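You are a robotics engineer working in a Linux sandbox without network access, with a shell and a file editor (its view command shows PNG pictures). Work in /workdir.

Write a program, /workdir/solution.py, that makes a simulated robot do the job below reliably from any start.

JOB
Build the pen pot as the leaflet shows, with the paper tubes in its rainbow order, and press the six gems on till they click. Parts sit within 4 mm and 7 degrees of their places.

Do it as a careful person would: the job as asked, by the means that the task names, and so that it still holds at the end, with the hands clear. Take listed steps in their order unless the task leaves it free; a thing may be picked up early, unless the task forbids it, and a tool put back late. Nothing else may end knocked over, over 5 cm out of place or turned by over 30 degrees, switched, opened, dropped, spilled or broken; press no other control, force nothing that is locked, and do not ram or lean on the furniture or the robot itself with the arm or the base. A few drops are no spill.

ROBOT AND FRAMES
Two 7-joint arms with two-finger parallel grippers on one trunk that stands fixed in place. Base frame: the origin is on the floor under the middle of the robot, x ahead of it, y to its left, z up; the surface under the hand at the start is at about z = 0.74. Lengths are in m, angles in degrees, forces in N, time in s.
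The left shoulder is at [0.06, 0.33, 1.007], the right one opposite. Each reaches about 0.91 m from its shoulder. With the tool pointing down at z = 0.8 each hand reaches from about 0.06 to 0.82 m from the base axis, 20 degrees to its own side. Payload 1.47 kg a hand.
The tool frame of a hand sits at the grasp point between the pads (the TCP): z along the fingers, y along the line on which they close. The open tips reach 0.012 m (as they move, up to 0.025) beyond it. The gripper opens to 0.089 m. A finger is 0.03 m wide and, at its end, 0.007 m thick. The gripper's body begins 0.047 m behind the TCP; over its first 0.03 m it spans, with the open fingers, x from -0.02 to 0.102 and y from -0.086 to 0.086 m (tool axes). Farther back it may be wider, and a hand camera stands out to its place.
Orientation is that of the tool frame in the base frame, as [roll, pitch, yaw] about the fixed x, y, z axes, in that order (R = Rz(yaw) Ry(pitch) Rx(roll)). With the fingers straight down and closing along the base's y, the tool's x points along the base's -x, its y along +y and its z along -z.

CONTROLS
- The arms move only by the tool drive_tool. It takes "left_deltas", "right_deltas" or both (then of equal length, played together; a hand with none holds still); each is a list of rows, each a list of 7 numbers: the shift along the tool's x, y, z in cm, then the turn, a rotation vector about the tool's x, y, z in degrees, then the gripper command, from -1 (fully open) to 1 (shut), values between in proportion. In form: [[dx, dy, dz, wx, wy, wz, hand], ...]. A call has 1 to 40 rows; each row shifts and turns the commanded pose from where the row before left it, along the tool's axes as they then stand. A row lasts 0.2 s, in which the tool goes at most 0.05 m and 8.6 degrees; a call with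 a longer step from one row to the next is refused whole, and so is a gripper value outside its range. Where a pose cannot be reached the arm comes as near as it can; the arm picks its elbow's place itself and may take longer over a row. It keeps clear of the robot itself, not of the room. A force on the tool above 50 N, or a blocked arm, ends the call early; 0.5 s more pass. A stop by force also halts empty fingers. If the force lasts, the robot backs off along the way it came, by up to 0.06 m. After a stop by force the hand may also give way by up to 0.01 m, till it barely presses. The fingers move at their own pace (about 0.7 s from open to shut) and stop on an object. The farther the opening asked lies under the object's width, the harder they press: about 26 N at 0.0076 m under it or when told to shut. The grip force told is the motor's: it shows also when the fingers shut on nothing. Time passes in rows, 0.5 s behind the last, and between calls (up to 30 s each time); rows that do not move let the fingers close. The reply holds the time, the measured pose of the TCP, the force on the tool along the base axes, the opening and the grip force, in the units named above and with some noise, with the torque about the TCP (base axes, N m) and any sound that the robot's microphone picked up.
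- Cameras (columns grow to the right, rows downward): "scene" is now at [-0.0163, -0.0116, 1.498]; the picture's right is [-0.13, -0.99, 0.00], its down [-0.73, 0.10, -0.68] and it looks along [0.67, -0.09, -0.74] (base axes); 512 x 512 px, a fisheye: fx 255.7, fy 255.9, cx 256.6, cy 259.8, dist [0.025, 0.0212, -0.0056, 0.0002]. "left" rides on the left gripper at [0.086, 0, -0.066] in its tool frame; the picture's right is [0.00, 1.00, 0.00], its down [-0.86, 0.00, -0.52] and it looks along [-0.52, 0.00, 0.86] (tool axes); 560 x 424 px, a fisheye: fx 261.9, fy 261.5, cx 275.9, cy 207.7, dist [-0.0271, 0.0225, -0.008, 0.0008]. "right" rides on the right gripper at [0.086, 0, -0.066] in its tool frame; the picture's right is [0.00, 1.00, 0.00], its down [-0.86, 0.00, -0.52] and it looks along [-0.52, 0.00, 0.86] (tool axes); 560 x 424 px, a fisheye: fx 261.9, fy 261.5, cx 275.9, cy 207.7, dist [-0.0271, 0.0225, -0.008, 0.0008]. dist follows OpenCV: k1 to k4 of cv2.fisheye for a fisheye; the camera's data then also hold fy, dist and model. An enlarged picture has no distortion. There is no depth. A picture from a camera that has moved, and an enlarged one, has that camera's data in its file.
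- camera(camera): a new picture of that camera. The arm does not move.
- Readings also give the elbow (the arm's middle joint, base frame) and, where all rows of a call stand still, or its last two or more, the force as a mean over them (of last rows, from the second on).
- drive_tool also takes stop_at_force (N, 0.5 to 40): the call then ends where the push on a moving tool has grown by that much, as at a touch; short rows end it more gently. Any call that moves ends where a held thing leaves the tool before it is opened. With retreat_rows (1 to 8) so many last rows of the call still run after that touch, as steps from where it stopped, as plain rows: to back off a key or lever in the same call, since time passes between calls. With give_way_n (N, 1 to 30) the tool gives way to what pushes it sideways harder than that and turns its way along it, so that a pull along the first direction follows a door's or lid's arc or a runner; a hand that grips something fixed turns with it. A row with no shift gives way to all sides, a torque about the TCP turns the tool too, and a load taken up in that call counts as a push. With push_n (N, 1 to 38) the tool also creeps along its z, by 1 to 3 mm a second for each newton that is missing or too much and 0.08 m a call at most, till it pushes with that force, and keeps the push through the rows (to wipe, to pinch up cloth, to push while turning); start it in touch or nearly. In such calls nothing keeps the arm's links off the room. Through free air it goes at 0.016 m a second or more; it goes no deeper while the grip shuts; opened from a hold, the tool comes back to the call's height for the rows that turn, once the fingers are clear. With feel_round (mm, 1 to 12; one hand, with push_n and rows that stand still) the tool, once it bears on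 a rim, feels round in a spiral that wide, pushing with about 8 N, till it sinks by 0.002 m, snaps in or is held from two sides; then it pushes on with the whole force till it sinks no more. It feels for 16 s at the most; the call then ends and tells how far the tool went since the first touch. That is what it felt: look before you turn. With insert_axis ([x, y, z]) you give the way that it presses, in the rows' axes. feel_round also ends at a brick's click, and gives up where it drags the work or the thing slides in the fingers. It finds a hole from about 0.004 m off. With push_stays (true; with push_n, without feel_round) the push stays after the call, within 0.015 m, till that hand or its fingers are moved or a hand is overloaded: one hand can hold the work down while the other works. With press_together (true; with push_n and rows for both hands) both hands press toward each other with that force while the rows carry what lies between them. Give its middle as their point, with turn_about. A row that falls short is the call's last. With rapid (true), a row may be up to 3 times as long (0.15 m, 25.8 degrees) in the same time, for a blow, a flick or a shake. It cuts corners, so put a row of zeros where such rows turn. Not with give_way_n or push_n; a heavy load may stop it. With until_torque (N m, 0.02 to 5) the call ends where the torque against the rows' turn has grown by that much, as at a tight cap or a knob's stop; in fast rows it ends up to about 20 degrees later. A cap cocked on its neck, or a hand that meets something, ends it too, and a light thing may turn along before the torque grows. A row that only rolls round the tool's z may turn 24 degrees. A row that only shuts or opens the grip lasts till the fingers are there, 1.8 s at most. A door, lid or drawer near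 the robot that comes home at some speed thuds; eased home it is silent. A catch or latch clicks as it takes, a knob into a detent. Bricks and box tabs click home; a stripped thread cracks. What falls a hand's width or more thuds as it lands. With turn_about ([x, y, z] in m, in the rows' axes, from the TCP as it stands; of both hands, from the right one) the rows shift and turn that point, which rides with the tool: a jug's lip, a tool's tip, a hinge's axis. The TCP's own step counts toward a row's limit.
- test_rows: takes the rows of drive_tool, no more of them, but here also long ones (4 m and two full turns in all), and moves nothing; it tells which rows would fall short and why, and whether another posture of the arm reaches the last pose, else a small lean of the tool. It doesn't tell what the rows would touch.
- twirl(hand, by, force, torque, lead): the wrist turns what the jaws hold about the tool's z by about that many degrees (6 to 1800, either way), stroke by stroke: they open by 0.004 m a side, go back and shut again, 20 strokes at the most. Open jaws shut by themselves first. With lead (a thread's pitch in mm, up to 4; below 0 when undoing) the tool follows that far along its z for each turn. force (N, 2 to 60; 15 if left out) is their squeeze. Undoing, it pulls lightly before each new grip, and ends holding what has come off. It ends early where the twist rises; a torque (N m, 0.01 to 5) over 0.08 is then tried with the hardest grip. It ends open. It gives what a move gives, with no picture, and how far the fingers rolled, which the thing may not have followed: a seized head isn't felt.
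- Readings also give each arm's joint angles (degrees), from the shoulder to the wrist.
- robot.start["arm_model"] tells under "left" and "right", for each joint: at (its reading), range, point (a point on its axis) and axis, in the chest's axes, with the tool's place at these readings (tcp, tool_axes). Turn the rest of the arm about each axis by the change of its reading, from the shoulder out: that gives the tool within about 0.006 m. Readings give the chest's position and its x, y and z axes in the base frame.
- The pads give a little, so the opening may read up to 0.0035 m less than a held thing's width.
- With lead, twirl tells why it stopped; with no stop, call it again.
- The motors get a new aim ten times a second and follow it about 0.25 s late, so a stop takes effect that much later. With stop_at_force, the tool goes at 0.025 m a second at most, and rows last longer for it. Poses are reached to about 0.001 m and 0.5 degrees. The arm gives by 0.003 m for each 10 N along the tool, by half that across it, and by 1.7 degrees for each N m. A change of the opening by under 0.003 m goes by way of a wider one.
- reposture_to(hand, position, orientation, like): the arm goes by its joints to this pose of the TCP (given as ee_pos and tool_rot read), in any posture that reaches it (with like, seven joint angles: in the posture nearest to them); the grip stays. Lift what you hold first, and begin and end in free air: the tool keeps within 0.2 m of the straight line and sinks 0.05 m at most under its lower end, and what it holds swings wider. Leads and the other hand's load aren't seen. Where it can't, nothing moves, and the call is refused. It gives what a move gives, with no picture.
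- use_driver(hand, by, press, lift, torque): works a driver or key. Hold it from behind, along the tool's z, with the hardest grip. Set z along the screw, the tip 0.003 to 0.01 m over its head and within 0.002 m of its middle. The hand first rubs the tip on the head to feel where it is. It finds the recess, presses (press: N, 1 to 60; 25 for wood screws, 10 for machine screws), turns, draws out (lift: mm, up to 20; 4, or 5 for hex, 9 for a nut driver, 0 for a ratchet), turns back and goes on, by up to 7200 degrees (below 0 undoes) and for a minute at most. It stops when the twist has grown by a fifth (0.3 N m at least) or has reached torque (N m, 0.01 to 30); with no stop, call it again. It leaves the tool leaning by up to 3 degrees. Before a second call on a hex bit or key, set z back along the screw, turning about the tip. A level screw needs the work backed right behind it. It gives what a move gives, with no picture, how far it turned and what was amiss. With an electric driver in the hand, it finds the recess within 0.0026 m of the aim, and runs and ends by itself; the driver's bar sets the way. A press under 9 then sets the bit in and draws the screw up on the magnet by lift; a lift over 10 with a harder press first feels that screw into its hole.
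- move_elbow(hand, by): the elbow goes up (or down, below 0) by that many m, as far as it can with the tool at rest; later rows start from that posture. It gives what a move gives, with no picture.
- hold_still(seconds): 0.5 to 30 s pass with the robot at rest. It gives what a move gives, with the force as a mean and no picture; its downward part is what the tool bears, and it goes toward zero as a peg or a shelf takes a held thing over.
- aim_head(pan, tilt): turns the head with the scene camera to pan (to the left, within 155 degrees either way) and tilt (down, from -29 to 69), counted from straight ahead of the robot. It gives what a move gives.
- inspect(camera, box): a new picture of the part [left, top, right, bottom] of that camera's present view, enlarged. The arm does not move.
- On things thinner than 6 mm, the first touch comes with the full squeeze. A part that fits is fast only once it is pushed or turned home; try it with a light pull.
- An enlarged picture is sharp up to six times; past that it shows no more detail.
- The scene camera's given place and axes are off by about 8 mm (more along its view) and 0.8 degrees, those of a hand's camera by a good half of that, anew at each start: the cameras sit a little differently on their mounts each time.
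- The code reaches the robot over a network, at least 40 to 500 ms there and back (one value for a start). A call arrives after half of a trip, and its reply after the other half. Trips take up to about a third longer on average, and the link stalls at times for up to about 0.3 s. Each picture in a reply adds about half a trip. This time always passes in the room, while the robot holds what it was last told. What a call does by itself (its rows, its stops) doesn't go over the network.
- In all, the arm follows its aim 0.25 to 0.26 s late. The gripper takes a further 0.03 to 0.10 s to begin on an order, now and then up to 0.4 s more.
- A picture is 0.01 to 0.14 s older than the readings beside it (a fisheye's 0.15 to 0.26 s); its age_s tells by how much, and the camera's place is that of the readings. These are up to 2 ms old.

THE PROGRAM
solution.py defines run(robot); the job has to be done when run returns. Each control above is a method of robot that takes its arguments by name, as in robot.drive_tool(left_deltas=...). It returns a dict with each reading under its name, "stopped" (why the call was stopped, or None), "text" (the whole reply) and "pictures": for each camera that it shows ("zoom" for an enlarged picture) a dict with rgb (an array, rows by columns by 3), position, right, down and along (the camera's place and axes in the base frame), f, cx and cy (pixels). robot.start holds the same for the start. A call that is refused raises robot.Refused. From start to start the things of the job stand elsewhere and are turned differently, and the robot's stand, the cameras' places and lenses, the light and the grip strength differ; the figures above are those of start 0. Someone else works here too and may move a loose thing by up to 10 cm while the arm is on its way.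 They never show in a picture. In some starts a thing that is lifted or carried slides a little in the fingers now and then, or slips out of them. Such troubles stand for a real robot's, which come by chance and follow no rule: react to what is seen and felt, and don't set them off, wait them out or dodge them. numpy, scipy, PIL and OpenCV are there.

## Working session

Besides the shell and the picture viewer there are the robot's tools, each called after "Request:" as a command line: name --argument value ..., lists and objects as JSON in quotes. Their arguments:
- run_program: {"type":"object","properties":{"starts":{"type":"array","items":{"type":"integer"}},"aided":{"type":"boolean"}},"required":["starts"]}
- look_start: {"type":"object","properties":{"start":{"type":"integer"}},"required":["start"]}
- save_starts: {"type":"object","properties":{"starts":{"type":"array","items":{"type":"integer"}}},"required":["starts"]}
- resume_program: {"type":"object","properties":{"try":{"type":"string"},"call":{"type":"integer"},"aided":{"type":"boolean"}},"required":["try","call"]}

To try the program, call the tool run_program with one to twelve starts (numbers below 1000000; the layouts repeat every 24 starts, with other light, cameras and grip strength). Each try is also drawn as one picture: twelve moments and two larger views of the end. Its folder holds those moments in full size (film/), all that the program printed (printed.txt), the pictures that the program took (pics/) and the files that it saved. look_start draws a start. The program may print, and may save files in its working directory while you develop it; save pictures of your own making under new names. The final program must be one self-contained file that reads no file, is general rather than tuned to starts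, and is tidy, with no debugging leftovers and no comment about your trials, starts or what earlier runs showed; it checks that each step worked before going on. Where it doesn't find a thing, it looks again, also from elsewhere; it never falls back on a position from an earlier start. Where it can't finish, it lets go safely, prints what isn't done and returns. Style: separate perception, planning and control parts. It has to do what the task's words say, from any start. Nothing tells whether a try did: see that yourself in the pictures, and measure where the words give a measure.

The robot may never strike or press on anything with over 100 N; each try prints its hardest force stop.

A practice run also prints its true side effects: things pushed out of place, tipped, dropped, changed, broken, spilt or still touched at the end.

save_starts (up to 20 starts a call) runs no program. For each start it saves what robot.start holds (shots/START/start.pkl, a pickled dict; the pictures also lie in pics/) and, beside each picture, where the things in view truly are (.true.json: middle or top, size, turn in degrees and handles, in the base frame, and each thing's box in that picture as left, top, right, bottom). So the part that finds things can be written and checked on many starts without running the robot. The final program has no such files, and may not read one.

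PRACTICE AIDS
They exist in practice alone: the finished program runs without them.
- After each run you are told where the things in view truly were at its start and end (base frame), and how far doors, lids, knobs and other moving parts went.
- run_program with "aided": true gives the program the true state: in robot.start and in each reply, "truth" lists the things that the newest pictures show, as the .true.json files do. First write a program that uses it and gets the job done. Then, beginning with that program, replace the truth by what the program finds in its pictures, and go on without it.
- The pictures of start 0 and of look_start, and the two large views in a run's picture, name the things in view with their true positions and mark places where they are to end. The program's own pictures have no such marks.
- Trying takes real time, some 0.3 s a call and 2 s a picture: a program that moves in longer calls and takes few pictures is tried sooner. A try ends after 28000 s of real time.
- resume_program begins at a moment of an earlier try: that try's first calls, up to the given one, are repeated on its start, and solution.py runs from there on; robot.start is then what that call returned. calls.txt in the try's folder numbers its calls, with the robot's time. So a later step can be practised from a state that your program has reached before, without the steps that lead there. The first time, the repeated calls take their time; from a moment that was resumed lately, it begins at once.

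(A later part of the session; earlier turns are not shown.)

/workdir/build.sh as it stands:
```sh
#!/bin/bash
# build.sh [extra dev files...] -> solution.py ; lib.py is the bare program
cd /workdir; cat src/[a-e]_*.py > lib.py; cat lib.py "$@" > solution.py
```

```bash
cd /workdir && sed -n 371,720p src/b_perception.py; sed -n 300,328p src/c_planning.py
```

```text
    pixels = glints(view, 0.003, near)
    places = view.on_level(pixels, near[2] + BEAD_HEIGHT)
    trials = near + np.mgrid[-within:within:0.0015, -within:within:0.0015, :1].reshape(3, -1).T
    distances = apart(trials[:, None], places[None])
    radii = BEAD_CIRCLE * np.linspace(0.94, 1.06, 7)
    hits = np.abs(distances - radii[:, None, None]) < 0.0016
    radius, trial = np.unravel_index(hits.sum(axis=2).argmax(), hits.shape[:2])
    return pixels[hits[radius, trial]], trials[trial]


def peg_phase(view, base):
    """Direction of the pegs, within their spacing, from the pale dots they make on the black base."""
    angles = np.arange(360.0)
    tips = view.project(base + PEG_CIRCLE * toward(angles) + (PEG_HEIGHT - 0.002) * UP)
    return np.sum(sample(view.hsv[2], tips) * np.exp(12j * np.radians(angles)))


def calibrate(shots, mounts, base):
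    """Fit the hand cameras' mounts and the base's pose to the beads.

    shots holds (side, view, bead pixels). Returns the mounts, the pose and the typical misfit.
    """
    sides = sorted(mounts)
    spread = np.r_[np.tile([0.006] * 3 + [0.8] * 3, len(sides)), 0.02, 0.02, 0.005, 2.0]
    phase = np.degrees(np.angle(sum(peg_phase(view, find_beads(view, base)[1]) for _, view, _ in shots))) / 12

    def unpack(x):
        step = x * spread
        fitted = {side: mounts[side].nudged(step[6 * i:6 * i + 6]) for i, side in enumerate(sides)}
        return fitted, base + step[-4:-1], phase + step[-1]

    def misfit(x, by_angle=True):
        fitted, middle, angle = unpack(x)
        errors = []
        for side, view, pixels in shots:
            seen = View(None, view.tool @ fitted[side], view.focal, view.centre)
            places = seen.on_level(pixels, middle[2] + BEAD_HEIGHT) - middle
            errors.append(np.hypot(places[:, 0], places[:, 1]) - BEAD_CIRCLE)
            if by_angle:
                errors.append(BEAD_CIRCLE * np.radians(wrap(heading(places) - angle, 360 / BEAD_COUNT)))
        return np.concatenate(errors)

    x = np.zeros(len(spread))
    for noise in (0.01, 0.002, 0.0005):
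        x = robust_fit(lambda x: misfit(x, False) / noise, x, (noise / 0.0005) ** 2 * 0.1)
    x = robust_fit(lambda x: misfit(x) / 0.0005, x, 0.1, 6)
    fitted, middle, angle = unpack(x)
    return fitted, Pose(middle, turn(UP, angle)), np.median(np.abs(misfit(x)))


def measure_leaflet(view, leaflet):
    """The leaflet with its foot on the edge of the cream patch, where the view shows enough of that."""
    grid = leaflet.foot(np.moveaxis(np.mgrid[-0.015:0.015:0.0005, -0.2:0.2:0.004, :1], 0, -1)[:, :, 0])
    cream = cv2.blur(sample(view.share("cream"), view.project(grid)), (1, 5))
    steps = (cream[5:] - cream[:-5]) * view.shows(view.project(grid)).all(axis=0)
    edge = grid[steps.argmax(axis=0) + 2, np.arange(grid.shape[1])][steps.max(axis=0) > 0.6]
    if len(edge) < 15:
        return leaflet
    spread = np.array([0.005, 0, 0, 0, 0, 1])
    x = robust_fit(lambda x: leaflet.foot.nudged(x * spread).inverse()(edge)[:, 0] / 0.001, np.zeros(6), 0.2)
    return replace(leaflet, foot=leaflet.foot.nudged(x * spread))


def outline(view, part):
    """Points of the part, in its own frame, where the view should show an edge, and the edges' normals."""
    kind, pose = part.kind, part.pose
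    eye = pose.inverse()(view.camera.p)
    off_axis = math.hypot(eye[0], eye[1]) + 1e-9
    outward = ring(1.0, 0, 60)
    profile = np.array([(kind.socket, 0), *kind.profile, (kind.bore, kind.height)])
    faces = unit(np.diff(profile, axis=0)[:, ::-1] * (1, -1))
    facing = [(n[0] * (outward @ eye - r) + n[1] * (eye[2] - h)) / np.linalg.norm(eye - h * UP)
              for n, (r, h) in zip(faces, profile)]
    points, tangents = [], []
    for i, (r, h) in enumerate(profile):
        seen = np.max(facing[max(i - 1, 0):i + 1], axis=0) > (0.3 if r in (kind.bore, kind.socket) else 0.0)
        if r:
            points.append(r * outward[seen] + h * UP)
            tangents.append(np.cross(UP, outward[seen]))
    for n, (r0, h0), (r1, h1) in zip(faces[1:-1], profile[1:], profile[2:]):
        grazing = (r0 - n[1] / n[0] * (eye[2] - h0)) / off_axis
        for side in (-1, 1) if abs(grazing) < 0.9 else ():
            way = toward(heading(eye) + side * math.degrees(math.acos(grazing)))
            count = min(30, round(6 * (h1 - h0) / kind.radius)) + 2
            points.append(np.linspace(r0 * way + h0 * UP, r1 * way + h1 * UP, count)[1:-1])
            tangents.append(np.tile(unit((r1 - r0) * way + (h1 - h0) * UP), (count - 2, 1)))
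    points, tangents = np.vstack(points), np.vstack(tangents)
    pixels = view.project(pose(points))
    normals = unit(view.project(pose(points + 1e-4 * tangents)) - pixels)[:, ::-1] * (1, -1)
    return points[view.shows(pixels)], normals[view.shows(pixels)]


def edge_strength(view, kind, pixels, normals):
    step = sample(view.tones, pixels + 1.5 * normals, np.nan) - sample(view.tones, pixels - 1.5 * normals, np.nan)
    return np.nan_to_num(np.linalg.norm(step if kind is GEM else step[..., :3], axis=-1))


def nearest_edges(view, kind, pixels, normals, span):
    """For each point, the way along its normal to the clearest edge near it, and that edge's strength."""
    ways = np.arange(-math.ceil(span) - 1, math.ceil(span) + 1.1, 0.5)
    strength = edge_strength(view, kind, pixels[:, None] + ways[:, None] * normals[:, None], normals[:, None])
    crest = (strength[:, 1:-1] >= strength[:, :-2]) & (strength[:, 1:-1] > strength[:, 2:])
    best = (np.sqrt(strength[:, 1:-1]) * crest * np.exp(-0.5 * (ways[1:-1] / span) ** 2)).argmax(axis=1)
    rows = np.arange(len(best))
    before, here, after = (strength[rows, best + k] for k in range(3))
    fine = np.clip(0.5 * (before - after) / (before - 2 * here + after - 1e-9), -1, 1)
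    return ways[best + 1] + 0.5 * fine, here * crest[rows, best]


def edge_support(view, part):
    """The share of the part's outline along which the picture has an edge."""
    points, normals = outline(view, part)
    if len(points) < 20:
        return 0.0
    tolerance = 0.7 + 0.0003 * view.scale(part.middle)
    ways, strength = nearest_edges(view, part.kind, view.project(part.pose(points)), normals, 2 * tolerance)
    return float(np.mean(ramp(strength, 0.3, 0.3) * (np.abs(ways) < tolerance)))


def shift_onto_edges(view, part, steps):
    """The part after that one of the shifts which lays its outline on the most edges."""
    points, normals = outline(view, part)
    if len(points) < 20:
        return part
    pixels = view.project(part.pose(points) + steps[:, None])
    scores = np.sqrt(np.minimum(edge_strength(view, part.kind, pixels, normals), 2)).mean(axis=1)
    return part.at(part.pose.shifted(steps[scores.argmax()]))


def stud_glints(view, collar):
    return glints(view, 0.005, collar.top) if collar.kind is COLLAR else np.zeros((0, 2))


def stud_votes(view, collar, dots):
    """How many of the collar's studs lie on the dots, less the two that must show at least if its top is in view."""
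    if collar.kind is not COLLAR or unit(view.camera.p - collar.top) @ collar.pose.axis < 0.15:
        return 0.0
    misses = apart(view.project(collar.pose(STUD_GLINTS))[:, None], dots).min(axis=1, initial=1000)
    return np.exp(-(misses / (0.003 * view.scale(collar.top))) ** 2).sum() - 2


def turned_to_studs(views, collar):
    """The collar turned about its axis until its studs lie on those in the pictures."""
    dots = [stud_glints(view, collar) for view in views]
    trials = [collar.at(collar.pose @ Pose(R=turn(UP, angle))) for angle in sorted(range(-30, 30), key=abs)]
    return max(trials, key=lambda trial: sum(stud_votes(view, trial, its) for view, its in zip(views, dots)))


def match_outline(view, part, dots, span):
    """Pair the part's outline with the edges within about span of it, and its studs with the dots near them.

    Returns a function that gives the misfits of a pose, and how far each of them is to be trusted.
    """
    points, normals = outline(view, part)
    if len(points) < 20:
        return lambda pose: np.zeros(1), np.zeros(1)
    pixels, scale = view.project(part.pose(points)), view.scale(part.middle)
    ways, strength = nearest_edges(view, part.kind, pixels, normals, 1 + span * scale)
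    edges = pixels + ways[:, None] * normals
    studs, pairs = np.nonzero(apart(view.project(part.pose(STUD_GLINTS))[:, None], dots) < 0.003 * scale)

    def misfit(pose):
        return np.r_[dot(view.project(pose(points)) - edges, normals)[:, 0],
                     (view.project(pose(STUD_GLINTS[studs])) - dots[pairs]).ravel()] / (0.5 + 0.2 * span * scale)

    return misfit, np.r_[0.2 * ramp(strength, 0.3, 0.4), np.ones(2 * len(studs))]


def fit_outline(views, part, play, axes=np.eye(3), pivot=None, prior=None):
    """Fit the part's pose to the pictures. It may leave the prior by about play: three shifts, three turns."""
    prior = prior or part.pose
    pivot = prior((0, 0, part.kind.height / 2)) if pivot is None else pivot
    play = np.maximum(play, 1e-6)
    spin = part.pose.R @ prior.R.T
    x = np.r_[(part.pose.p - pivot - spin @ (prior.p - pivot)) @ axes, turn_between(np.eye(3), spin) @ axes] / play
    dots = [stud_glints(view, part) for view in views]
    for span in (0.0012, 0.0009, 0.0006, 0.0004, 0.0004):
        misfits, trust = zip(*(match_outline(view, part, its_dots, span) for view, its_dots in zip(views, dots)))
        x = robust_fit(lambda x: np.concatenate([misfit(prior.nudged(x * play, axes, pivot)) for misfit in misfits]),
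                       x, np.concatenate(trust), 2)
        part = part.at(prior.nudged(x * play, axes, pivot))
    return replace(part, score=np.mean([edge_support(view, part) for view in views]))


def measure_at(view, guess, play, span=0.004):
    """The part that lies within about span of the guess, seen from above."""
    count = round(span / 0.0004)
    part = shift_onto_edges(view, guess, np.mgrid[-count:count + 1, -count:count + 1, :1].reshape(3, -1).T * 0.0004)
    return fit_outline([view], turned_to_studs([view], part), play)


def shows_colour(view, part):
    """Whether the part's top has its colour in the picture."""
    kind = part.kind
    face = ring((kind.radius + kind.bore) / 2, kind.height, 24)
    return sample(view.share(part.colour), view.project(part.pose(face))).mean() > 0.25


def patch_expected(view, part):
    """The pixels at which the part would show its colour. A gem is a pink stone on a metal cup with a hole."""
    if part.kind is not GEM:
        return view.mask(part.hull)
    pink = view.mask(part.pose(GEM_STONE))
    if part.pose.inverse()(view.camera.p)[2] < GEM_CUP[-1, 2]:
        mouth, bottom = map(view.mask, part.pose(GEM_SOCKET))
        pink = pink & (1 - view.mask(part.pose(GEM_CUP))) | mouth & bottom
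    return pink


def patch_seen(view, part, margin=0.004):
    """The pixels near the part that have its colour."""
    coloured = view.redness > 0.36 if part.kind is GEM else view.share(part.colour) > 0.5
    return coloured & view.mask(part.surroundings(margin))


def overlap(view, part, patch):
    expected = patch_expected(view, part)
    return np.count_nonzero(expected & patch) / max(np.count_nonzero(expected | patch), 1)


def way_onto(patch, target, grain=3):
    """The shift, in pixels, that lays most of the one patch on the other."""
    coarse, corners = [], []
    for image in (patch, target):
        x, y, width, height = cv2.boundingRect(image)
        cut = np.pad(image[y:y + height, x:x + width], (0, grain)).astype(np.float32)
        coarse.append(cv2.resize(cut, None, fx=1 / grain, fy=1 / grain, interpolation=cv2.INTER_AREA))
        corners.append(np.array([x, y]))
    common = correlate(coarse[1], coarse[0], method="fft")
    best = np.argwhere(common > 0.9 * common.max()).mean(axis=0) - coarse[0].shape + 1
    return corners[1] - corners[0] + grain * best[::-1]


def onto_patches(views, patches, part):
    """The part shifted until the colour that it would show lies on the patches, and rated by the overlap.

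    One view cannot tell how high it lies; then it keeps its level.
    """
    for _ in range(2):
        weights, pull = np.diag([1e-6, 1e-6, 1e-3]), np.zeros(3)
        for view, patch in zip(views, patches):
            expected, ray = patch_expected(view, part), unit(part.middle - view.camera.p)
            if expected.any() and patch.any():
                across = np.eye(3) - np.outer(ray, ray)
                weights = weights + across
                pull += across @ view.camera.R[:, :2] @ way_onto(expected, patch) / view.scale(part.middle)
        part = part.at(part.pose.shifted(np.linalg.solve(weights, pull)))
    return replace(part, score=np.mean([overlap(view, part, patch) for view, patch in zip(views, patches)]))


def main_patch(view, like):
    """The larger patches of the part's colour, as far round it as it would reach if it had fallen over."""
    patch = patch_seen(view, like, 0.8 * (like.kind.radius + like.kind.height)).astype(np.uint8)
    _, labels, stats, _ = cv2.connectedComponentsWithStats(patch)
    areas = stats[1:, cv2.CC_STAT_AREA]
    return patch & np.isin(labels, 1 + np.flatnonzero(areas > areas.max(initial=0) / 4))


def measure_fallen(views, like):
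    """The part that lies near this one in any attitude, from views from several sides; None if there is none."""
    kind, parts, patches = like.kind, [like], [main_patch(view, like) for view in views]
    for margin, spread in ((0.015, 0), (0.006, 0.1), (0.003, 0.04)):
        axes = [(part, unit(part.pose(way) - part.pose.p)) for part in parts for way in (UP, *ring(spread, 1, 8))]
        trials = [part_about(kind, like.colour, part.middle, axis)
                  for part, axis in (axes if spread else product(parts, ALL_WAYS))]
        parts = sorted((onto_patches(views, patches, trial) for trial in trials), key=lambda part: -part.score)[:4]
        patches = [patch_seen(view, parts[0], margin) for view in views]
    if kind in (LINER, COLLAR):  # only the edges tell the chamfered end, and only the studs the top
        parts = parts[:2] + [onto_patches(views, patches, part.end_for_end()) for part in parts[:2]]
    fits = [fit_outline(views, turned_to_studs(views, part), [0.003] * 3 + [5] * 3) for part in parts]
    part = max(fits, key=lambda fit: fit.score + sum(stud_votes(v, fit, stud_glints(v, fit)) for v in views) / 20)
    if part.score < 0.5 or parts[0].score < 0.35:
        return None
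    return part.end_for_end() if kind is TUBE and part.pose.tilt > 90 else part


def on_floor(camera, part, level):
    """The part moved along the line of sight until it rests on this level."""
    ray = part.middle - camera.p
    return part.at(part.pose.shifted(ray * (level - part.lowest) / ray[2]))


def measure_standing(view, guess, level):
    """The guess made exact and set on the level; but a collar may lie on top of something."""
    rise, lean, spin = (0.006, 5, 10) if guess.kind is COLLAR else (0, 2, 0)
    if guess.kind is GEM:
        guess = onto_patches([view], [patch_seen(view, guess)], guess)
    part = measure_at(view, guess, [0.01, 0.01, rise, lean, lean, spin], 0.0012 if guess.kind is GEM else 0.004)
    if part.lowest > level + 0.006:
        return part
    part = on_floor(view.camera, part, level)
    if part.kind is not TUBE and part.pose.tilt < 2.5:
        part, lean = part.at(Pose(part.pose.p, tipped_to(part.pose.axis).T @ part.pose.R)), 0
        part = part.at(part.pose.shifted((level - part.lowest) * UP))
    return fit_outline([view], part, [0.01, 0.01, 0.001 * (lean > 2), lean, lean, spin])


def right_way_up(view, part):
    """Whether a liner shows its mouth, a dark hollow within a brighter rim, and a collar its studs."""
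    if part.kind is LINER:
        hollow, rim = (sample(view.hsv[2], view.project(part.pose(ring(r, LINER.height)))) for r in (0.014, 0.0198))
        return np.percentile(hollow, 30) < 0.52 * np.median(rim)
    return stud_votes(view, part, stud_glints(view, part)) >= 0


def borne_out(view, part):
    """Whether the picture leaves no doubt that the part stands just so."""
    if part.kind is GEM and overlap(view, part, patch_seen(view, part)) < 0.8:
        return False
    return part.score > (0.55 if part.kind is COLLAR else 0.6) and right_way_up(view, part)


def sight(view, like, ground):
    """The part of this kind and colour that stands about where it was thought to be, or None.

    ground gives the height on which things rest at points; near a step in it, both levels are tried.
    """
    find, parts = find_standing if like.kind in (TUBE, LINER) else find_parts, []
    for level in np.unique(ground(like.middle + ring(0.02))):
        near = [guess for guess in find(view, like.kind, like.colour, level)
                if guess.score > 0.1 and apart(guess.middle, like.middle) < 0.025]
        if near:
            guess = min(near, key=lambda guess: apart(guess.middle, like.middle) / 0.1 - guess.score)
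            part = measure_standing(view, guess, level)
            if level in ground(part.pose.p + ring(0.004)) and borne_out(view, part):
                parts.append(part)
    return max(parts, key=lambda part: part.score, default=None)


def measure_held(view, part, pivot):
    """A part between the fingers. It is taken to sit as before, unless the picture speaks clearly against that.

    It may have slid up or down, or turned about the pivot between the pads. A shift along the line of sight
    would hardly show, so none is looked for.
    """
    axes = view.tool.R
    level = np.column_stack([np.cross(axes[:, 1], -UP), axes[:, 1], -UP])
    spin = 2 if part.kind is COLLAR else 0.3
    firm = fit_outline([view], part, [0.0007, 0.0005, 0.0003, spin, max(spin, 0.7), spin], axes, pivot)
    doubt = 0.14 if part.kind is GEM else 0.06  # a gem's circles lie so close that a wrong fit finds edges too
    if firm.score > 1 - 1.5 * doubt:
        return firm
    sinking = np.arange(-0.012, 0.006, 0.0005)[:, None] * UP
    trials = [shift_onto_edges(view, part.at(part.pose.nudged(np.r_[0, 0, 0, 0, angle, 0], axes, pivot)), sinking)
              for angle in np.linspace(-1, 1, 13) * (30 if part.kind is GEM else 12)]
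    sunk = fit_outline([view], trials[6], [0.0005, 0.0005, 0.005, spin, 2, spin], level, pivot, part.pose)
    trials.sort(key=lambda trial: -edge_support(view, trial))
    turned = max((fit_outline([view], trial, [0.0005, 0.0005, 0.005, spin, 10, spin], level, pivot, part.pose)
                  for trial in trials[:3]), key=lambda trial: trial.score)
    return max((firm, 0), (sunk, doubt / 2), (turned, doubt), key=lambda way: way[0].score - way[1])[0]
def eased(side, tool):
    """The pose with the hand brought toward the vertical until the wrist is in no danger of turning over."""
    while bend_of(side, tool) < 20 and tool.tilt < 175:
        tool = Pose(tool.p, turn(unit(np.cross(UP, tool.axis)), 3) @ tool.R)
    return tool


def bypass(bench, start, end):
    """The corners of a way that leads round the pot and not across it: what falls in is hard to get out."""
    share = np.clip((bench.base.p - start)[:2] @ (end - start)[:2] / (apart(start, end) ** 2 + 1e-9), 0, 1)
    nearest = start + share * (end - start)
    miss = 0.09 - apart(nearest, bench.base.p)
    return [start, *[nearest + miss * toward(heading(nearest - bench.base.p))] * bool(0 < share < 1 and miss > 0), end]


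def crossing(bench, side, start, end, opening, load):
    """Poses that lead from one pose to another over everything, without winding up the wrist."""
    bearings = [twist_of(side, pose) + heading(pose.p - SHOULDERS[side]) for pose in (start, end)]
    first, last = (turn(UP, -bearing) @ pose.R for bearing, pose in zip(bearings, (start, end)))
    leaning = turn_between(first, last)
    angle = math.hypot(bearings[1] - bearings[0], np.linalg.norm(leaning))
    corners = np.array(bypass(bench, start.p, end.p) if load and load.kind in (TUBE, GEM) else (start.p, end.p))
    marks = np.r_[0, np.cumsum(np.linalg.norm(np.diff(corners, axis=0), axis=1) + 1e-9)]
    count = math.ceil(max(marks[-1] / 0.04, angle / 7.5))
    poses = [Pose([np.interp(s * marks[-1], marks, values) for values in corners.T],
                  turn(UP, np.interp(s, (0, 1), bearings)) @ first @ turn(leaning, s))
             for s in np.arange(1, count) / count]
    return [drawn_in(bench, side, cruising(bench, eased(side, pose), opening, load), opening) for pose in poses] + [end]
```

```bash
cd /workdir && ./build.sh && rm -rf src_037 && cp -r src src_037 && awk 'length>120' solution.py | wc -l && wc -l solution.py && grep -nE "pickle|open\(|truth|trial[s]? [0-9]|start [0-9]|TODO|print\(" solution.py; python -c "import ast;ast.parse(open('solution.py').read())"; md5sum solution.py
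```

```text
0
2222 solution.py
2203:                print(f"{trouble}; trying again")
2220:        print("Not done: " + ", ".join(str(Part(*STEPS[step], Pose())) for step in builder.steps_left))
2222:        print("The pen pot is built.")
deb73de994e516a4b36810075d824efe  solution.py
```

Request:
run_program --starts '[12,13,14,15,16,17,18,19,20,21,22,23]'

```text
start 12: the program ran to its end; ended at 692 s after 411 calls; force stops 0; side effects: none; picture: runs/037_start12/film.png
truly, at the start (base frame, m): paper tube middle [0.69, 0.15, 0.795], turned -90.0 degrees; paper tube middle [0.69, -0.195, 0.795], turned -90.0 degrees; paper tube middle [0.76, 0.085, 0.795], turned -90.0 degrees; paper tube middle [0.76, -0.26, 0.795], turned -90.0 degrees; paper tube middle [0.76, 0.215, 0.795], turned -90.0 degrees; paper tube middle [0.69, -0.325, 0.795], turned -90.0 degrees; paper tube middle [0.76, -0.195, 0.795], turned -90.0 degrees; paper tube middle [0.76, 0.15, 0.795], turned -90.0 degrees; paper tube middle [0.69, -0.26, 0.795], turned -90.0 degrees; paper tube middle [0.69, 0.085, 0.795], turned -90.0 degrees; paper tube middle [0.76, -0.325, 0.795], turned -90.0 degrees; paper tube middle [0.69, 0.215, 0.795], turned -90.0 degrees; card liner middle [0.484, -0.039, 0.787], turned 165.0 degrees; stud collar middle [0.553, 0.22, 0.76], turned -109.0 degrees; press-on gem middle [0.59, 0.062, 0.754], turned -51.0 degrees; press-on gem middle [0.684, -0.424, 0.754], turned 84.0 degrees
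truly, at the end (base frame, m): paper tube middle [0.695, -0.024, 0.807], turned -86.0 degrees; paper tube middle [0.71, -0.08, 0.807], turned -106.0 degrees; paper tube middle [0.669, -0.039, 0.807], turned -108.0 degrees; paper tube middle [0.725, -0.055, 0.807], turned -95.0 degrees; paper tube middle [0.669, -0.069, 0.808], turned -109.0 degrees; paper tube middle [0.71, -0.029, 0.807], turned -72.0 degrees; paper tube middle [0.695, -0.084, 0.807], turned -98.0 degrees; paper tube middle [0.68, -0.028, 0.808], turned -110.0 degrees; paper tube middle [0.721, -0.07, 0.807], turned -108.0 degrees; paper tube middle [0.665, -0.054, 0.807], turned -107.0 degrees; paper tube middle [0.721, -0.039, 0.808], turned -94.0 degrees; paper tube middle [0.68, -0.08, 0.807], turned -75.0 degrees; card liner middle [0.695, -0.054, 0.807], turned 164.0 degrees; stud collar middle [0.696, -0.055, 0.856], turned -152.0 degrees; press-on gem middle [0.722, -0.072, 0.869], turned -38.0 degrees; press-on gem middle [0.724, -0.04, 0.869], turned 97.0 degrees
The pen pot is built.

start 13: the program ran to its end; ended at 699 s after 442 calls; force stops 0; side effects: none; picture: runs/037_start13/film.png
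truly, at the start (base frame, m): paper tube middle [0.64, 0.1, 0.795], turned -90.0 degrees; paper tube middle [0.64, -0.245, 0.795], turned -90.0 degrees; paper tube middle [0.71, 0.035, 0.795], turned -90.0 degrees; paper tube middle [0.71, -0.31, 0.795], turned -90.0 degrees; paper tube middle [0.71, 0.165, 0.795], turned -90.0 degrees; paper tube middle [0.64, -0.375, 0.795], turned -90.0 degrees; paper tube middle [0.71, -0.245, 0.795], turned -90.0 degrees; paper tube middle [0.71, 0.1, 0.795], turned -90.0 degrees; paper tube middle [0.64, -0.31, 0.795], turned -90.0 degrees; paper tube middle [0.64, 0.035, 0.795], turned -90.0 degrees; paper tube middle [0.71, -0.375, 0.795], turned -90.0 degrees; paper tube middle [0.64, 0.165, 0.795], turned -90.0 degrees; card liner middle [0.483, -0.053, 0.795], turned 111.0 degrees; stud collar middle [0.565, 0.155, 0.76], turned 104.0 degrees; press-on gem middle [0.589, -0.188, 0.754], turned 111.0 degrees; press-on gem middle [0.631, -0.462, 0.754], turned -6.0 degrees
truly, at the end (base frame, m): paper tube middle [0.645, -0.075, 0.807], turned -87.0 degrees; paper tube middle [0.66, -0.131, 0.807], turned -107.0 degrees; paper tube middle [0.619, -0.09, 0.807], turned -101.0 degrees; paper tube middle [0.675, -0.105, 0.807], turned -89.0 degrees; paper tube middle [0.619, -0.119, 0.808], turned -101.0 degrees; paper tube middle [0.66, -0.079, 0.807], turned -90.0 degrees; paper tube middle [0.645, -0.135, 0.807], turned -94.0 degrees; paper tube middle [0.631, -0.079, 0.807], turned -106.0 degrees; paper tube middle [0.671, -0.12, 0.807], turned -110.0 degrees; paper tube middle [0.615, -0.105, 0.807], turned -90.0 degrees; paper tube middle [0.671, -0.09, 0.808], turned -91.0 degrees; paper tube middle [0.63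, -0.131, 0.807], turned -108.0 degrees; card liner middle [0.646, -0.104, 0.807], turned 121.0 degrees; stud collar middle [0.646, -0.105, 0.856], turned 86.0 degrees; press-on gem middle [0.617, -0.119, 0.869], turned 140.0 degrees; press-on gem middle [0.674, -0.091, 0.869], turned 38.0 degrees
The pen pot is built.

start 14: the program ran to its end; ended at 982 s after 552 calls; force stops 0; side effects: none; picture: runs/037_start14/film.png
truly, at the start (base frame, m): paper tube middle [0.64, 0.25, 0.795], turned -90.0 degrees; paper tube middle [0.64, -0.095, 0.795], turned -90.0 degrees; paper tube middle [0.71, 0.185, 0.795], turned -90.0 degrees; paper tube middle [0.71, -0.16, 0.795], turned -90.0 degrees; paper tube middle [0.71, 0.315, 0.795], turned -90.0 degrees; paper tube middle [0.64, -0.225, 0.795], turned -90.0 degrees; paper tube middle [0.71, -0.095, 0.795], turned -90.0 degrees; paper tube middle [0.71, 0.25, 0.795], turned -90.0 degrees; paper tube middle [0.64, -0.16, 0.795], turned -90.0 degrees; paper tube middle [0.64, 0.185, 0.795], turned -90.0 degrees; paper tube middle [0.71, -0.225, 0.795], turned -90.0 degrees; paper tube middle [0.64, 0.315, 0.795], turned -90.0 degrees; card liner middle [0.651, 0.37, 0.795], turned -112.0 degrees; stud collar middle [0.541, 0.378, 0.76], turned -141.0 degrees; press-on gem middle [0.74, -0.11, 0.754], turned 20.0 degrees; press-on gem middle [0.621, -0.265, 0.754], turned 36.0 degrees
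truly, at the end (base frame, m): paper tube middle [0.645, 0.075, 0.807], turned -179.0 degrees; paper tube middle [0.66, 0.019, 0.807], turned -72.0 degrees; paper tube middle [0.619, 0.06, 0.807], turned -107.0 degrees; paper tube middle [0.675, 0.045, 0.807], turned -76.0 degrees; paper tube middle [0.671, 0.06, 0.807], turned -71.0 degrees; paper tube middle [0.63, 0.019, 0.807], turned -76.0 degrees; paper tube middle [0.645, 0.015, 0.807], turned -73.0 degrees; paper tube middle [0.63, 0.072, 0.807], turned -105.0 degrees; paper tube middle [0.671, 0.03, 0.807], turned -76.0 degrees; paper tube middle [0.615, 0.046, 0.807], turned -108.0 degrees; paper tube middle [0.619, 0.03, 0.807], turned -90.0 degrees; paper tube middle [0.66, 0.071, 0.807], turned -135.0 degrees; card liner middle [0.644, 0.045, 0.807], turned -113.0 degrees; stud collar middle [0.645, 0.045, 0.856], turned -152.0 degrees; press-on gem middle [0.646, 0.077, 0.869], turned 6.0 degrees; press-on gem middle [0.644, 0.014, 0.869], turned -112.0 degrees
the red tube slipped out of the fingers; trying again
the gem slipped out of the fingers; trying again
the gem is not where it was seen; trying again
the gem is not where it was seen; trying again
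The pen pot is built.

start 15: the program ran to its end; ended at 702 s after 416 calls; force stops 0; side effects: none; picture: runs/037_start15/film.png
truly, at the start (base frame, m): paper tube middle [0.64, 0.1, 0.795], turned -90.0 degrees; paper tube middle [0.64, -0.245, 0.795], turned -90.0 degrees; paper tube middle [0.71, 0.035, 0.795], turned -90.0 degrees; paper tube middle [0.71, -0.31, 0.795], turned -90.0 degrees; paper tube middle [0.71, 0.165, 0.795], turned -90.0 degrees; paper tube middle [0.64, -0.375, 0.795], turned -90.0 degrees; paper tube middle [0.71, -0.245, 0.795], turned -90.0 degrees; paper tube middle [0.71, 0.1, 0.795], turned -90.0 degrees; paper tube middle [0.64, -0.31, 0.795], turned -90.0 degrees; paper tube middle [0.64, 0.035, 0.795], turned -90.0 degrees; paper tube middle [0.71, -0.375, 0.795], turned -90.0 degrees; paper tube middle [0.64, 0.165, 0.795], turned -90.0 degrees; card liner middle [0.533, -0.087, 0.795], turned 114.0 degrees; stud collar middle [0.609, 0.25, 0.76], turned 158.0 degrees; press-on gem middle [0.575, -0.359, 0.754], turned 101.0 degrees; press-on gem middle [0.474, -0.152, 0.754], turned 13.0 degrees
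truly, at the end (base frame, m): paper tube middle [0.645, -0.075, 0.807], turned -74.0 degrees; paper tube middle [0.66, -0.131, 0.807], turned -111.0 degrees; paper tube middle [0.619, -0.09, 0.807], turned -108.0 degrees; paper tube middle [0.675, -0.104, 0.807], turned -107.0 degrees; paper tube middle [0.619, -0.12, 0.807], turned -106.0 degrees; paper tube middle [0.66, -0.079, 0.807], turned -109.0 degrees; paper tube middle [0.646, -0.135, 0.807], turned -108.0 degrees; paper tube middle [0.63, -0.079, 0.807], turned -84.0 degrees; paper tube middle [0.671, -0.12, 0.807], turned -109.0 degrees; paper tube middle [0.615, -0.105, 0.807], turned -105.0 degrees; paper tube middle [0.671, -0.089, 0.807], turned -109.0 degrees; paper tube middle [0.63, -0.13, 0.808], turned -123.0 degrees; card liner middle [0.645, -0.105, 0.807], turned 116.0 degrees; stud collar middle [0.645, -0.104, 0.856], turned -153.0 degrees; press-on gem middle [0.671, -0.121, 0.869], turned 100.0 degrees; press-on gem middle [0.646, -0.073, 0.869], turned -48.0 degrees
The pen pot is built.

start 16: the program ran to its end; ended at 965 s after 510 calls; force stops 0; side effects: none; picture: runs/037_start16/film.png
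truly, at the start (base frame, m): paper tube middle [0.69, 0.25, 0.795], turned -90.0 degrees; paper tube middle [0.69, -0.095, 0.795], turned -90.0 degrees; paper tube middle [0.76, 0.185, 0.795], turned -90.0 degrees; paper tube middle [0.76, -0.16, 0.795], turned -90.0 degrees; paper tube middle [0.76, 0.315, 0.795], turned -90.0 degrees; paper tube middle [0.69, -0.225, 0.795], turned -90.0 degrees; paper tube middle [0.76, -0.095, 0.795], turned -90.0 degrees; paper tube middle [0.76, 0.25, 0.795], turned -90.0 degrees; paper tube middle [0.69, -0.16, 0.795], turned -90.0 degrees; paper tube middle [0.69, 0.185, 0.795], turned -90.0 degrees; paper tube middle [0.76, -0.225, 0.795], turned -90.0 degrees; paper tube middle [0.69, 0.315, 0.795], turned -90.0 degrees; card liner middle [0.604, 0.088, 0.795], turned 177.0 degrees; stud collar middle [0.617, 0.394, 0.76], turned -29.0 degrees; press-on gem middle [0.545, -0.04, 0.754], turned 69.0 degrees; press-on gem middle [0.614, -0.019, 0.754], turned -8.0 degrees
truly, at the end (base frame, m): paper tube middle [0.695, 0.015, 0.807], turned -42.0 degrees; paper tube middle [0.68, 0.071, 0.807], turned -89.0 degrees; paper tube middle [0.721, 0.031, 0.808], turned -107.0 degrees; paper tube middle [0.665, 0.045, 0.807], turned -75.0 degrees; paper tube middle [0.721, 0.06, 0.807], turned -107.0 degrees; paper tube middle [0.68, 0.019, 0.807], turned -73.0 degrees; paper tube middle [0.71, 0.019, 0.807], turned -106.0 degrees; paper tube middle [0.669, 0.06, 0.807], turned -77.0 degrees; paper tube middle [0.725, 0.045, 0.807], turned -107.0 degrees; paper tube middle [0.669, 0.03, 0.807], turned -72.0 degrees; paper tube middle [0.71, 0.071, 0.807], turned -107.0 degrees; card liner middle [0.694, 0.044, 0.807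], turned 176.0 degrees; stud collar middle [0.695, 0.046, 0.856], turned -29.0 degrees; press-on gem middle [0.722, 0.062, 0.869], turned 53.0 degrees; press-on gem middle [0.667, 0.061, 0.869], turned -9.0 degrees; press-on gem middle [0.696, 0.014, 0.869], turned 63.0 degrees
The pen pot is built.

start 17: the program ran to its end; ended at 892 s after 434 calls; force stops 0; side effects: none; picture: runs/037_start17/film.png
truly, at the start (base frame, m): paper tube middle [0.69, 0.25, 0.795], turned -90.0 degrees; paper tube middle [0.69, -0.095, 0.795], turned -90.0 degrees; paper tube middle [0.76, 0.185, 0.795], turned -90.0 degrees; paper tube middle [0.76, -0.16, 0.795], turned -90.0 degrees; paper tube middle [0.76, 0.315, 0.795], turned -90.0 degrees; paper tube middle [0.69, -0.225, 0.795], turned -90.0 degrees; paper tube middle [0.76, -0.095, 0.795], turned -90.0 degrees; paper tube middle [0.76, 0.25, 0.795], turned -90.0 degrees; paper tube middle [0.69, -0.16, 0.795], turned -90.0 degrees; paper tube middle [0.69, 0.185, 0.795], turned -90.0 degrees; paper tube middle [0.76, -0.225, 0.795], turned -90.0 degrees; paper tube middle [0.69, 0.315, 0.795], turned -90.0 degrees; card liner middle [0.57, 0.168, 0.795], turned -38.0 degrees; stud collar middle [0.71, 0.392, 0.76], turned -71.0 degrees; press-on gem middle [0.681, -0.048, 0.754], turned 12.0 degrees; press-on gem middle [0.528, -0.114, 0.754], turned -112.0 degrees
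truly, at the end (base frame, m): paper tube middle [0.696, 0.015, 0.807], turned -104.0 degrees; paper tube middle [0.68, 0.071, 0.807], turned -76.0 degrees; paper tube middle [0.721, 0.03, 0.807], turned -115.0 degrees; paper tube middle [0.665, 0.045, 0.807], turned -72.0 degrees; paper tube middle [0.721, 0.06, 0.807], turned -72.0 degrees; paper tube middle [0.681, 0.019, 0.808], turned -74.0 degrees; paper tube middle [0.695, 0.075, 0.808], turned -94.0 degrees; paper tube middle [0.71, 0.019, 0.807], turned -93.0 degrees; paper tube middle [0.669, 0.06, 0.807], turned -64.0 degrees; paper tube middle [0.725, 0.045, 0.807], turned -100.0 degrees; paper tube middle [0.669, 0.03, 0.807], turned -71.0 degrees; paper tube middle [0.71, 0.071, 0.807], turned -74.0 degrees; card liner middle [0.696, 0.044, 0.807], turned -37.0 degrees; stud collar middle [0.696, 0.045, 0.856], turned -30.0 degrees; press-on gem middle [0.668, 0.06, 0.869], turned -134.0 degrees; press-on gem middle [0.668, 0.029, 0.869], turned -123.0 degrees
The pen pot is built.

start 18: the program ran to its end; ended at 920 s after 453 calls; force stops 0; side effects: none; picture: runs/037_start18/film.png
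truly, at the start (base frame, m): paper tube middle [0.59, 0.25, 0.795], turned -90.0 degrees; paper tube middle [0.59, -0.095, 0.795], turned -90.0 degrees; paper tube middle [0.66, 0.185, 0.795], turned -90.0 degrees; paper tube middle [0.66, -0.16, 0.795], turned -90.0 degrees; paper tube middle [0.66, 0.315, 0.795], turned -90.0 degrees; paper tube middle [0.59, -0.225, 0.795], turned -90.0 degrees; paper tube middle [0.66, -0.095, 0.795], turned -90.0 degrees; paper tube middle [0.66, 0.25, 0.795], turned -90.0 degrees; paper tube middle [0.59, -0.16, 0.795], turned -90.0 degrees; paper tube middle [0.59, 0.185, 0.795], turned -90.0 degrees; paper tube middle [0.66, -0.225, 0.795], turned -90.0 degrees; paper tube middle [0.59, 0.315, 0.795], turned -90.0 degrees; card liner middle [0.473, 0.021, 0.795], turned -2.0 degrees; stud collar middle [0.499, 0.254, 0.76], turned -80.0 degrees; press-on gem middle [0.516, 0.087, 0.754], turned 54.0 degrees; press-on gem middle [0.634, -0.038, 0.754], turned -88.0 degrees
truly, at the end (base frame, m): paper tube middle [0.595, 0.075, 0.807], turned -91.0 degrees; paper tube middle [0.61, 0.019, 0.807], turned -92.0 degrees; paper tube middle [0.569, 0.06, 0.807], turned -77.0 degrees; paper tube middle [0.625, 0.045, 0.807], turned -87.0 degrees; paper tube middle [0.569, 0.03, 0.807], turned -91.0 degrees; paper tube middle [0.61, 0.071, 0.807], turned -83.0 degrees; paper tube middle [0.595, 0.015, 0.808], turned -93.0 degrees; paper tube middle [0.58, 0.071, 0.807], turned -79.0 degrees; paper tube middle [0.621, 0.03, 0.807], turned -81.0 degrees; paper tube middle [0.565, 0.045, 0.807], turned -108.0 degrees; paper tube middle [0.621, 0.06, 0.807], turned -82.0 degrees; paper tube middle [0.58, 0.019, 0.807], turned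 -92.0 degrees; card liner middle [0.596, 0.046, 0.807], turned -4.0 degrees; stud collar middle [0.594, 0.045, 0.856], turned -88.0 degrees; press-on gem middle [0.621, 0.062, 0.869], turned 25.0 degrees; press-on gem middle [0.566, 0.059, 0.869], turned -72.0 degrees
The pen pot is built.

start 19: the program ran to its end; ended at 700 s after 403 calls; force stops 0; side effects: none; picture: runs/037_start19/film.png
truly, at the start (base frame, m): paper tube middle [0.59, 0.15, 0.795], turned -90.0 degrees; paper tube middle [0.59, -0.195, 0.795], turned -90.0 degrees; paper tube middle [0.66, 0.085, 0.795], turned -90.0 degrees; paper tube middle [0.66, -0.26, 0.795], turned -90.0 degrees; paper tube middle [0.66, 0.215, 0.795], turned -90.0 degrees; paper tube middle [0.59, -0.325, 0.795], turned -90.0 degrees; paper tube middle [0.66, -0.195, 0.795], turned -90.0 degrees; paper tube middle [0.66, 0.15, 0.795], turned -90.0 degrees; paper tube middle [0.59, -0.26, 0.795], turned -90.0 degrees; paper tube middle [0.59, 0.085, 0.795], turned -90.0 degrees; paper tube middle [0.66, -0.325, 0.795], turned -90.0 degrees; paper tube middle [0.59, 0.215, 0.795], turned -90.0 degrees; card liner middle [0.656, 0.287, 0.795], turned -83.0 degrees; stud collar middle [0.755, 0.231, 0.756], turned 75.0 degrees; press-on gem middle [0.547, 0.066, 0.754], turned 56.0 degrees; press-on gem middle [0.54, -0.194, 0.754], turned -124.0 degrees
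truly, at the end (base frame, m): paper tube middle [0.595, -0.025, 0.807], turned -86.0 degrees; paper tube middle [0.61, -0.081, 0.807], turned -71.0 degrees; paper tube middle [0.569, -0.04, 0.808], turned -87.0 degrees; paper tube middle [0.565, -0.055, 0.807], turned -82.0 degrees; paper tube middle [0.569, -0.07, 0.807], turned -108.0 degrees; paper tube middle [0.61, -0.029, 0.807], turned -91.0 degrees; paper tube middle [0.595, -0.085, 0.807], turned -76.0 degrees; paper tube middle [0.58, -0.029, 0.807], turned -83.0 degrees; paper tube middle [0.621, -0.07, 0.808], turned -91.0 degrees; paper tube middle [0.625, -0.055, 0.807], turned -86.0 degrees; paper tube middle [0.621, -0.04, 0.807], turned -83.0 degrees; paper tube middle [0.58, -0.081, 0.807], turned -110.0 degrees; card liner middle [0.595, -0.054, 0.807], turned -82.0 degrees; stud collar middle [0.595, -0.055, 0.856], turned 92.0 degrees; press-on gem middle [0.596, -0.086, 0.869], turned 43.0 degrees; press-on gem middle [0.622, -0.038, 0.869], turned -65.0 degrees
The pen pot is built.

start 20: the program ran to its end; ended at 689 s after 407 calls; force stops 0; side effects: none; picture: runs/037_start20/film.png
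truly, at the start (base frame, m): paper tube middle [0.59, 0.15, 0.795], turned -90.0 degrees; paper tube middle [0.59, -0.195, 0.795], turned -90.0 degrees; paper tube middle [0.66, 0.085, 0.795], turned -90.0 degrees; paper tube middle [0.66, -0.26, 0.795], turned -90.0 degrees; paper tube middle [0.66, 0.215, 0.795], turned -90.0 degrees; paper tube middle [0.59, -0.325, 0.795], turned -90.0 degrees; paper tube middle [0.66, -0.195, 0.795], turned -90.0 degrees; paper tube middle [0.66, 0.15, 0.795], turned -90.0 degrees; paper tube middle [0.59, -0.26, 0.795], turned -90.0 degrees; paper tube middle [0.59, 0.085, 0.795], turned -90.0 degrees; paper tube middle [0.66, -0.325, 0.795], turned -90.0 degrees; paper tube middle [0.59, 0.215, 0.795], turned -90.0 degrees; card liner middle [0.428, -0.052, 0.795], turned 29.0 degrees; stud collar middle [0.733, 0.273, 0.759], turned -92.0 degrees; press-on gem middle [0.46, -0.115, 0.754], turned -89.0 degrees; press-on gem middle [0.654, -0.398, 0.754], turned -102.0 degrees
truly, at the end (base frame, m): paper tube middle [0.595, -0.025, 0.807], turned -72.0 degrees; paper tube middle [0.61, -0.081, 0.807], turned -75.0 degrees; paper tube middle [0.569, -0.04, 0.807], turned -89.0 degrees; paper tube middle [0.565, -0.055, 0.807], turned -91.0 degrees; paper tube middle [0.569, -0.069, 0.807], turned -88.0 degrees; paper tube middle [0.61, -0.029, 0.807], turned -75.0 degrees; paper tube middle [0.595, -0.085, 0.807], turned -74.0 degrees; paper tube middle [0.58, -0.029, 0.807], turned -89.0 degrees; paper tube middle [0.621, -0.07, 0.807], turned -71.0 degrees; paper tube middle [0.625, -0.055, 0.807], turned -73.0 degrees; paper tube middle [0.621, -0.04, 0.807], turned -73.0 degrees; paper tube middle [0.58, -0.081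, 0.807], turned -108.0 degrees; card liner middle [0.595, -0.053, 0.807], turned 31.0 degrees; stud collar middle [0.595, -0.054, 0.856], turned -149.0 degrees; press-on gem middle [0.568, -0.071, 0.869], turned -42.0 degrees; press-on gem middle [0.622, -0.038, 0.869], turned -60.0 degrees
The pen pot is built.

start 21: the program ran to its end; ended at 876 s after 436 calls; force stops 0; side effects: none; picture: runs/037_start21/film.png
truly, at the start (base frame, m): paper tube middle [0.54, 0.2, 0.795], turned -90.0 degrees; paper tube middle [0.54, -0.145, 0.795], turned -90.0 degrees; paper tube middle [0.61, 0.135, 0.795], turned -90.0 degrees; paper tube middle [0.61, -0.21, 0.795], turned -90.0 degrees; paper tube middle [0.61, 0.265, 0.795], turned -90.0 degrees; paper tube middle [0.54, -0.275, 0.795], turned -90.0 degrees; paper tube middle [0.61, -0.145, 0.795], turned -90.0 degrees; paper tube middle [0.61, 0.2, 0.795], turned -90.0 degrees; paper tube middle [0.54, -0.21, 0.795], turned -90.0 degrees; paper tube middle [0.54, 0.135, 0.795], turned -90.0 degrees; paper tube middle [0.61, -0.275, 0.795], turned -90.0 degrees; paper tube middle [0.54, 0.265, 0.795], turned -90.0 degrees; card liner middle [0.441, -0.041, 0.795], turned -127.0 degrees; stud collar middle [0.406, 0.321, 0.76], turned 12.0 degrees; press-on gem middle [0.414, -0.237, 0.754], turned -5.0 degrees; press-on gem middle [0.612, -0.36, 0.754], turned 100.0 degrees
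truly, at the end (base frame, m): paper tube middle [0.545, 0.025, 0.807], turned -88.0 degrees; paper tube middle [0.559, -0.031, 0.807], turned -71.0 degrees; paper tube middle [0.519, 0.01, 0.807], turned -109.0 degrees; paper tube middle [0.515, -0.004, 0.807], turned -95.0 degrees; paper tube middle [0.518, -0.019, 0.808], turned -89.0 degrees; paper tube middle [0.56, 0.021, 0.808], turned -70.0 degrees; paper tube middle [0.544, -0.035, 0.807], turned -72.0 degrees; paper tube middle [0.53, 0.021, 0.807], turned -109.0 degrees; paper tube middle [0.57, -0.02, 0.807], turned -69.0 degrees; paper tube middle [0.575, -0.005, 0.807], turned -71.0 degrees; paper tube middle [0.571, 0.01, 0.808], turned -71.0 degrees; paper tube middle [0.529, -0.031, 0.808], turned -108.0 degrees; card liner middle [0.543, -0.005, 0.807], turned -126.0 degrees; stud collar middle [0.546, -0.004, 0.856], turned 32.0 degrees; press-on gem middle [0.572, 0.012, 0.869], turned 54.0 degrees; press-on gem middle [0.573, -0.019, 0.869], turned 101.0 degrees
The pen pot is built.

start 22: the program ran to its end; ended at 819 s after 439 calls; force stops 0; side effects: none; picture: runs/037_start22/film.png
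truly, at the start (base frame, m): paper tube middle [0.59, 0.3, 0.795], turned -90.0 degrees; paper tube middle [0.59, -0.045, 0.795], turned -90.0 degrees; paper tube middle [0.66, 0.235, 0.795], turned -90.0 degrees; paper tube middle [0.66, -0.11, 0.795], turned -90.0 degrees; paper tube middle [0.66, 0.365, 0.795], turned -90.0 degrees; paper tube middle [0.59, -0.175, 0.795], turned -90.0 degrees; paper tube middle [0.66, -0.045, 0.795], turned -90.0 degrees; paper tube middle [0.66, 0.3, 0.795], turned -90.0 degrees; paper tube middle [0.59, -0.11, 0.795], turned -90.0 degrees; paper tube middle [0.59, 0.235, 0.795], turned -90.0 degrees; paper tube middle [0.66, -0.175, 0.795], turned -90.0 degrees; paper tube middle [0.59, 0.365, 0.795], turned -90.0 degrees; card liner middle [0.773, 0.389, 0.787], turned -137.0 degrees; stud collar middle [0.469, 0.182, 0.76], turned 59.0 degrees; press-on gem middle [0.674, 0.123, 0.754], turned -51.0 degrees; press-on gem middle [0.497, -0.194, 0.754], turned 143.0 degrees
truly, at the end (base frame, m): paper tube middle [0.595, 0.065, 0.807], turned -104.0 degrees; paper tube middle [0.61, 0.069, 0.808], turned -72.0 degrees; paper tube middle [0.621, 0.08, 0.807], turned -72.0 degrees; paper tube middle [0.565, 0.095, 0.807], turned -74.0 degrees; paper tube middle [0.621, 0.11, 0.807], turned -75.0 degrees; paper tube middle [0.58, 0.069, 0.807], turned -85.0 degrees; paper tube middle [0.595, 0.125, 0.807], turned -107.0 degrees; paper tube middle [0.58, 0.121, 0.808], turned -105.0 degrees; paper tube middle [0.569, 0.11, 0.808], turned -105.0 degrees; paper tube middle [0.625, 0.095, 0.807], turned -75.0 degrees; paper tube middle [0.569, 0.08, 0.807], turned -76.0 degrees; paper tube middle [0.61, 0.121, 0.807],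 turned -73.0 degrees; card liner middle [0.594, 0.095, 0.807], turned -150.0 degrees; stud collar middle [0.596, 0.093, 0.856], turned 29.0 degrees; press-on gem middle [0.596, 0.062, 0.869], turned -40.0 degrees; press-on gem middle [0.597, 0.125, 0.87], turned -158.0 degrees
the purple tube slipped out of the fingers; trying again
The pen pot is built.

start 23: the program ran to its end; ended at 690 s after 420 calls; force stops 0; side effects: none; picture: runs/037_start23/film.png
truly, at the start (base frame, m): paper tube middle [0.69, 0.25, 0.795], turned -90.0 degrees; paper tube middle [0.69, -0.095, 0.795], turned -90.0 degrees; paper tube middle [0.76, 0.185, 0.795], turned -90.0 degrees; paper tube middle [0.76, -0.16, 0.795], turned -90.0 degrees; paper tube middle [0.76, 0.315, 0.795], turned -90.0 degrees; paper tube middle [0.69, -0.225, 0.795], turned -90.0 degrees; paper tube middle [0.76, -0.095, 0.795], turned -90.0 degrees; paper tube middle [0.76, 0.25, 0.795], turned -90.0 degrees; paper tube middle [0.69, -0.16, 0.795], turned -90.0 degrees; paper tube middle [0.69, 0.185, 0.795], turned -90.0 degrees; paper tube middle [0.76, -0.225, 0.795], turned -90.0 degrees; paper tube middle [0.69, 0.315, 0.795], turned -90.0 degrees; card liner middle [0.776, 0.389, 0.795], turned -25.0 degrees; stud collar middle [0.597, 0.375, 0.76], turned -120.0 degrees; press-on gem middle [0.506, 0.204, 0.754], turned 105.0 degrees; press-on gem middle [0.726, -0.029, 0.754], turned -88.0 degrees
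truly, at the end (base frame, m): paper tube middle [0.695, 0.075, 0.807], turned -74.0 degrees; paper tube middle [0.709, 0.019, 0.807], turned -73.0 degrees; paper tube middle [0.669, 0.06, 0.807], turned -71.0 degrees; paper tube middle [0.665, 0.045, 0.807], turned -89.0 degrees; paper tube middle [0.721, 0.06, 0.807], turned -73.0 degrees; paper tube middle [0.679, 0.019, 0.807], turned -74.0 degrees; paper tube middle [0.694, 0.015, 0.807], turned -72.0 degrees; paper tube middle [0.68, 0.071, 0.807], turned -75.0 degrees; paper tube middle [0.72, 0.03, 0.807], turned -106.0 degrees; paper tube middle [0.725, 0.045, 0.807], turned -72.0 degrees; paper tube middle [0.669, 0.03, 0.808], turned -74.0 degrees; paper tube middle [0.71, 0.071, 0.807], turned -71.0 degrees; card liner middle [0.693, 0.044, 0.807], turned -39.0 degrees; stud collar middle [0.695, 0.045, 0.856], turned -148.0 degrees; press-on gem middle [0.694, 0.076, 0.869], turned 30.0 degrees; press-on gem middle [0.669, 0.028, 0.869], turned 152.0 degrees
The pen pot is built.
```

```bash
cd /workdir && md5sum solution.py lib.py && ls runs/037_start12 runs/037_start12/film && ls runs/037_start12/pics | tail -8 && for s in 12 13 14 15 16 17 18 19 20 21 22 23; do echo "$s: $(tr '\n' '|' < runs/037_start$s/printed.txt)"; done; tail -12 runs/037_start16/calls.txt | cut -c1-200
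```

```text
deb73de994e516a4b36810075d824efe  solution.py
deb73de994e516a4b36810075d824efe  lib.py
runs/037_start12:
calls.txt
film
film.png
pics
printed.txt
solution.py

runs/037_start12/film:
00_0s.png
01_23s.png
02_61s.png
03_96s.png
04_128s.png
05_162s.png
06_220s.png
07_280s.png
08_350s.png
09_434s.png
10_568s.png
11_692s.png
437_zoom.json
437_zoom.png
445_zoom.json
445_zoom.png
446_zoom.json
446_zoom.png
453_zoom.json
453_zoom.png
12: The pen pot is built.|
13: The pen pot is built.|
14: the red tube slipped out of the fingers; trying again|the gem slipped out of the fingers; trying again|the gem is not where it was seen; trying again|the gem is not where it was seen; trying again|The pen pot is built.|
15: The pen pot is built.|
16: The pen pot is built.|
17: The pen pot is built.|
18: The pen pot is built.|
19: The pen pot is built.|
20: The pen pot is built.|
21: The pen pot is built.|
22: the purple tube slipped out of the fingers; trying again|The pen pot is built.|
23: The pen pot is built.|
499 947.5 s drive_tool
500 950.9 s drive_tool
501 952.3 s drive_tool
502 953.6 s drive_tool
503 954.9 s drive_tool
504 956.3 s drive_tool
505 957.6 s drive_tool
506 959.0 s drive_tool
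507 959.2 s inspect
508 960.3 s drive_tool
509 961.5 s drive_tool
510 965.1 s reposture_to
```

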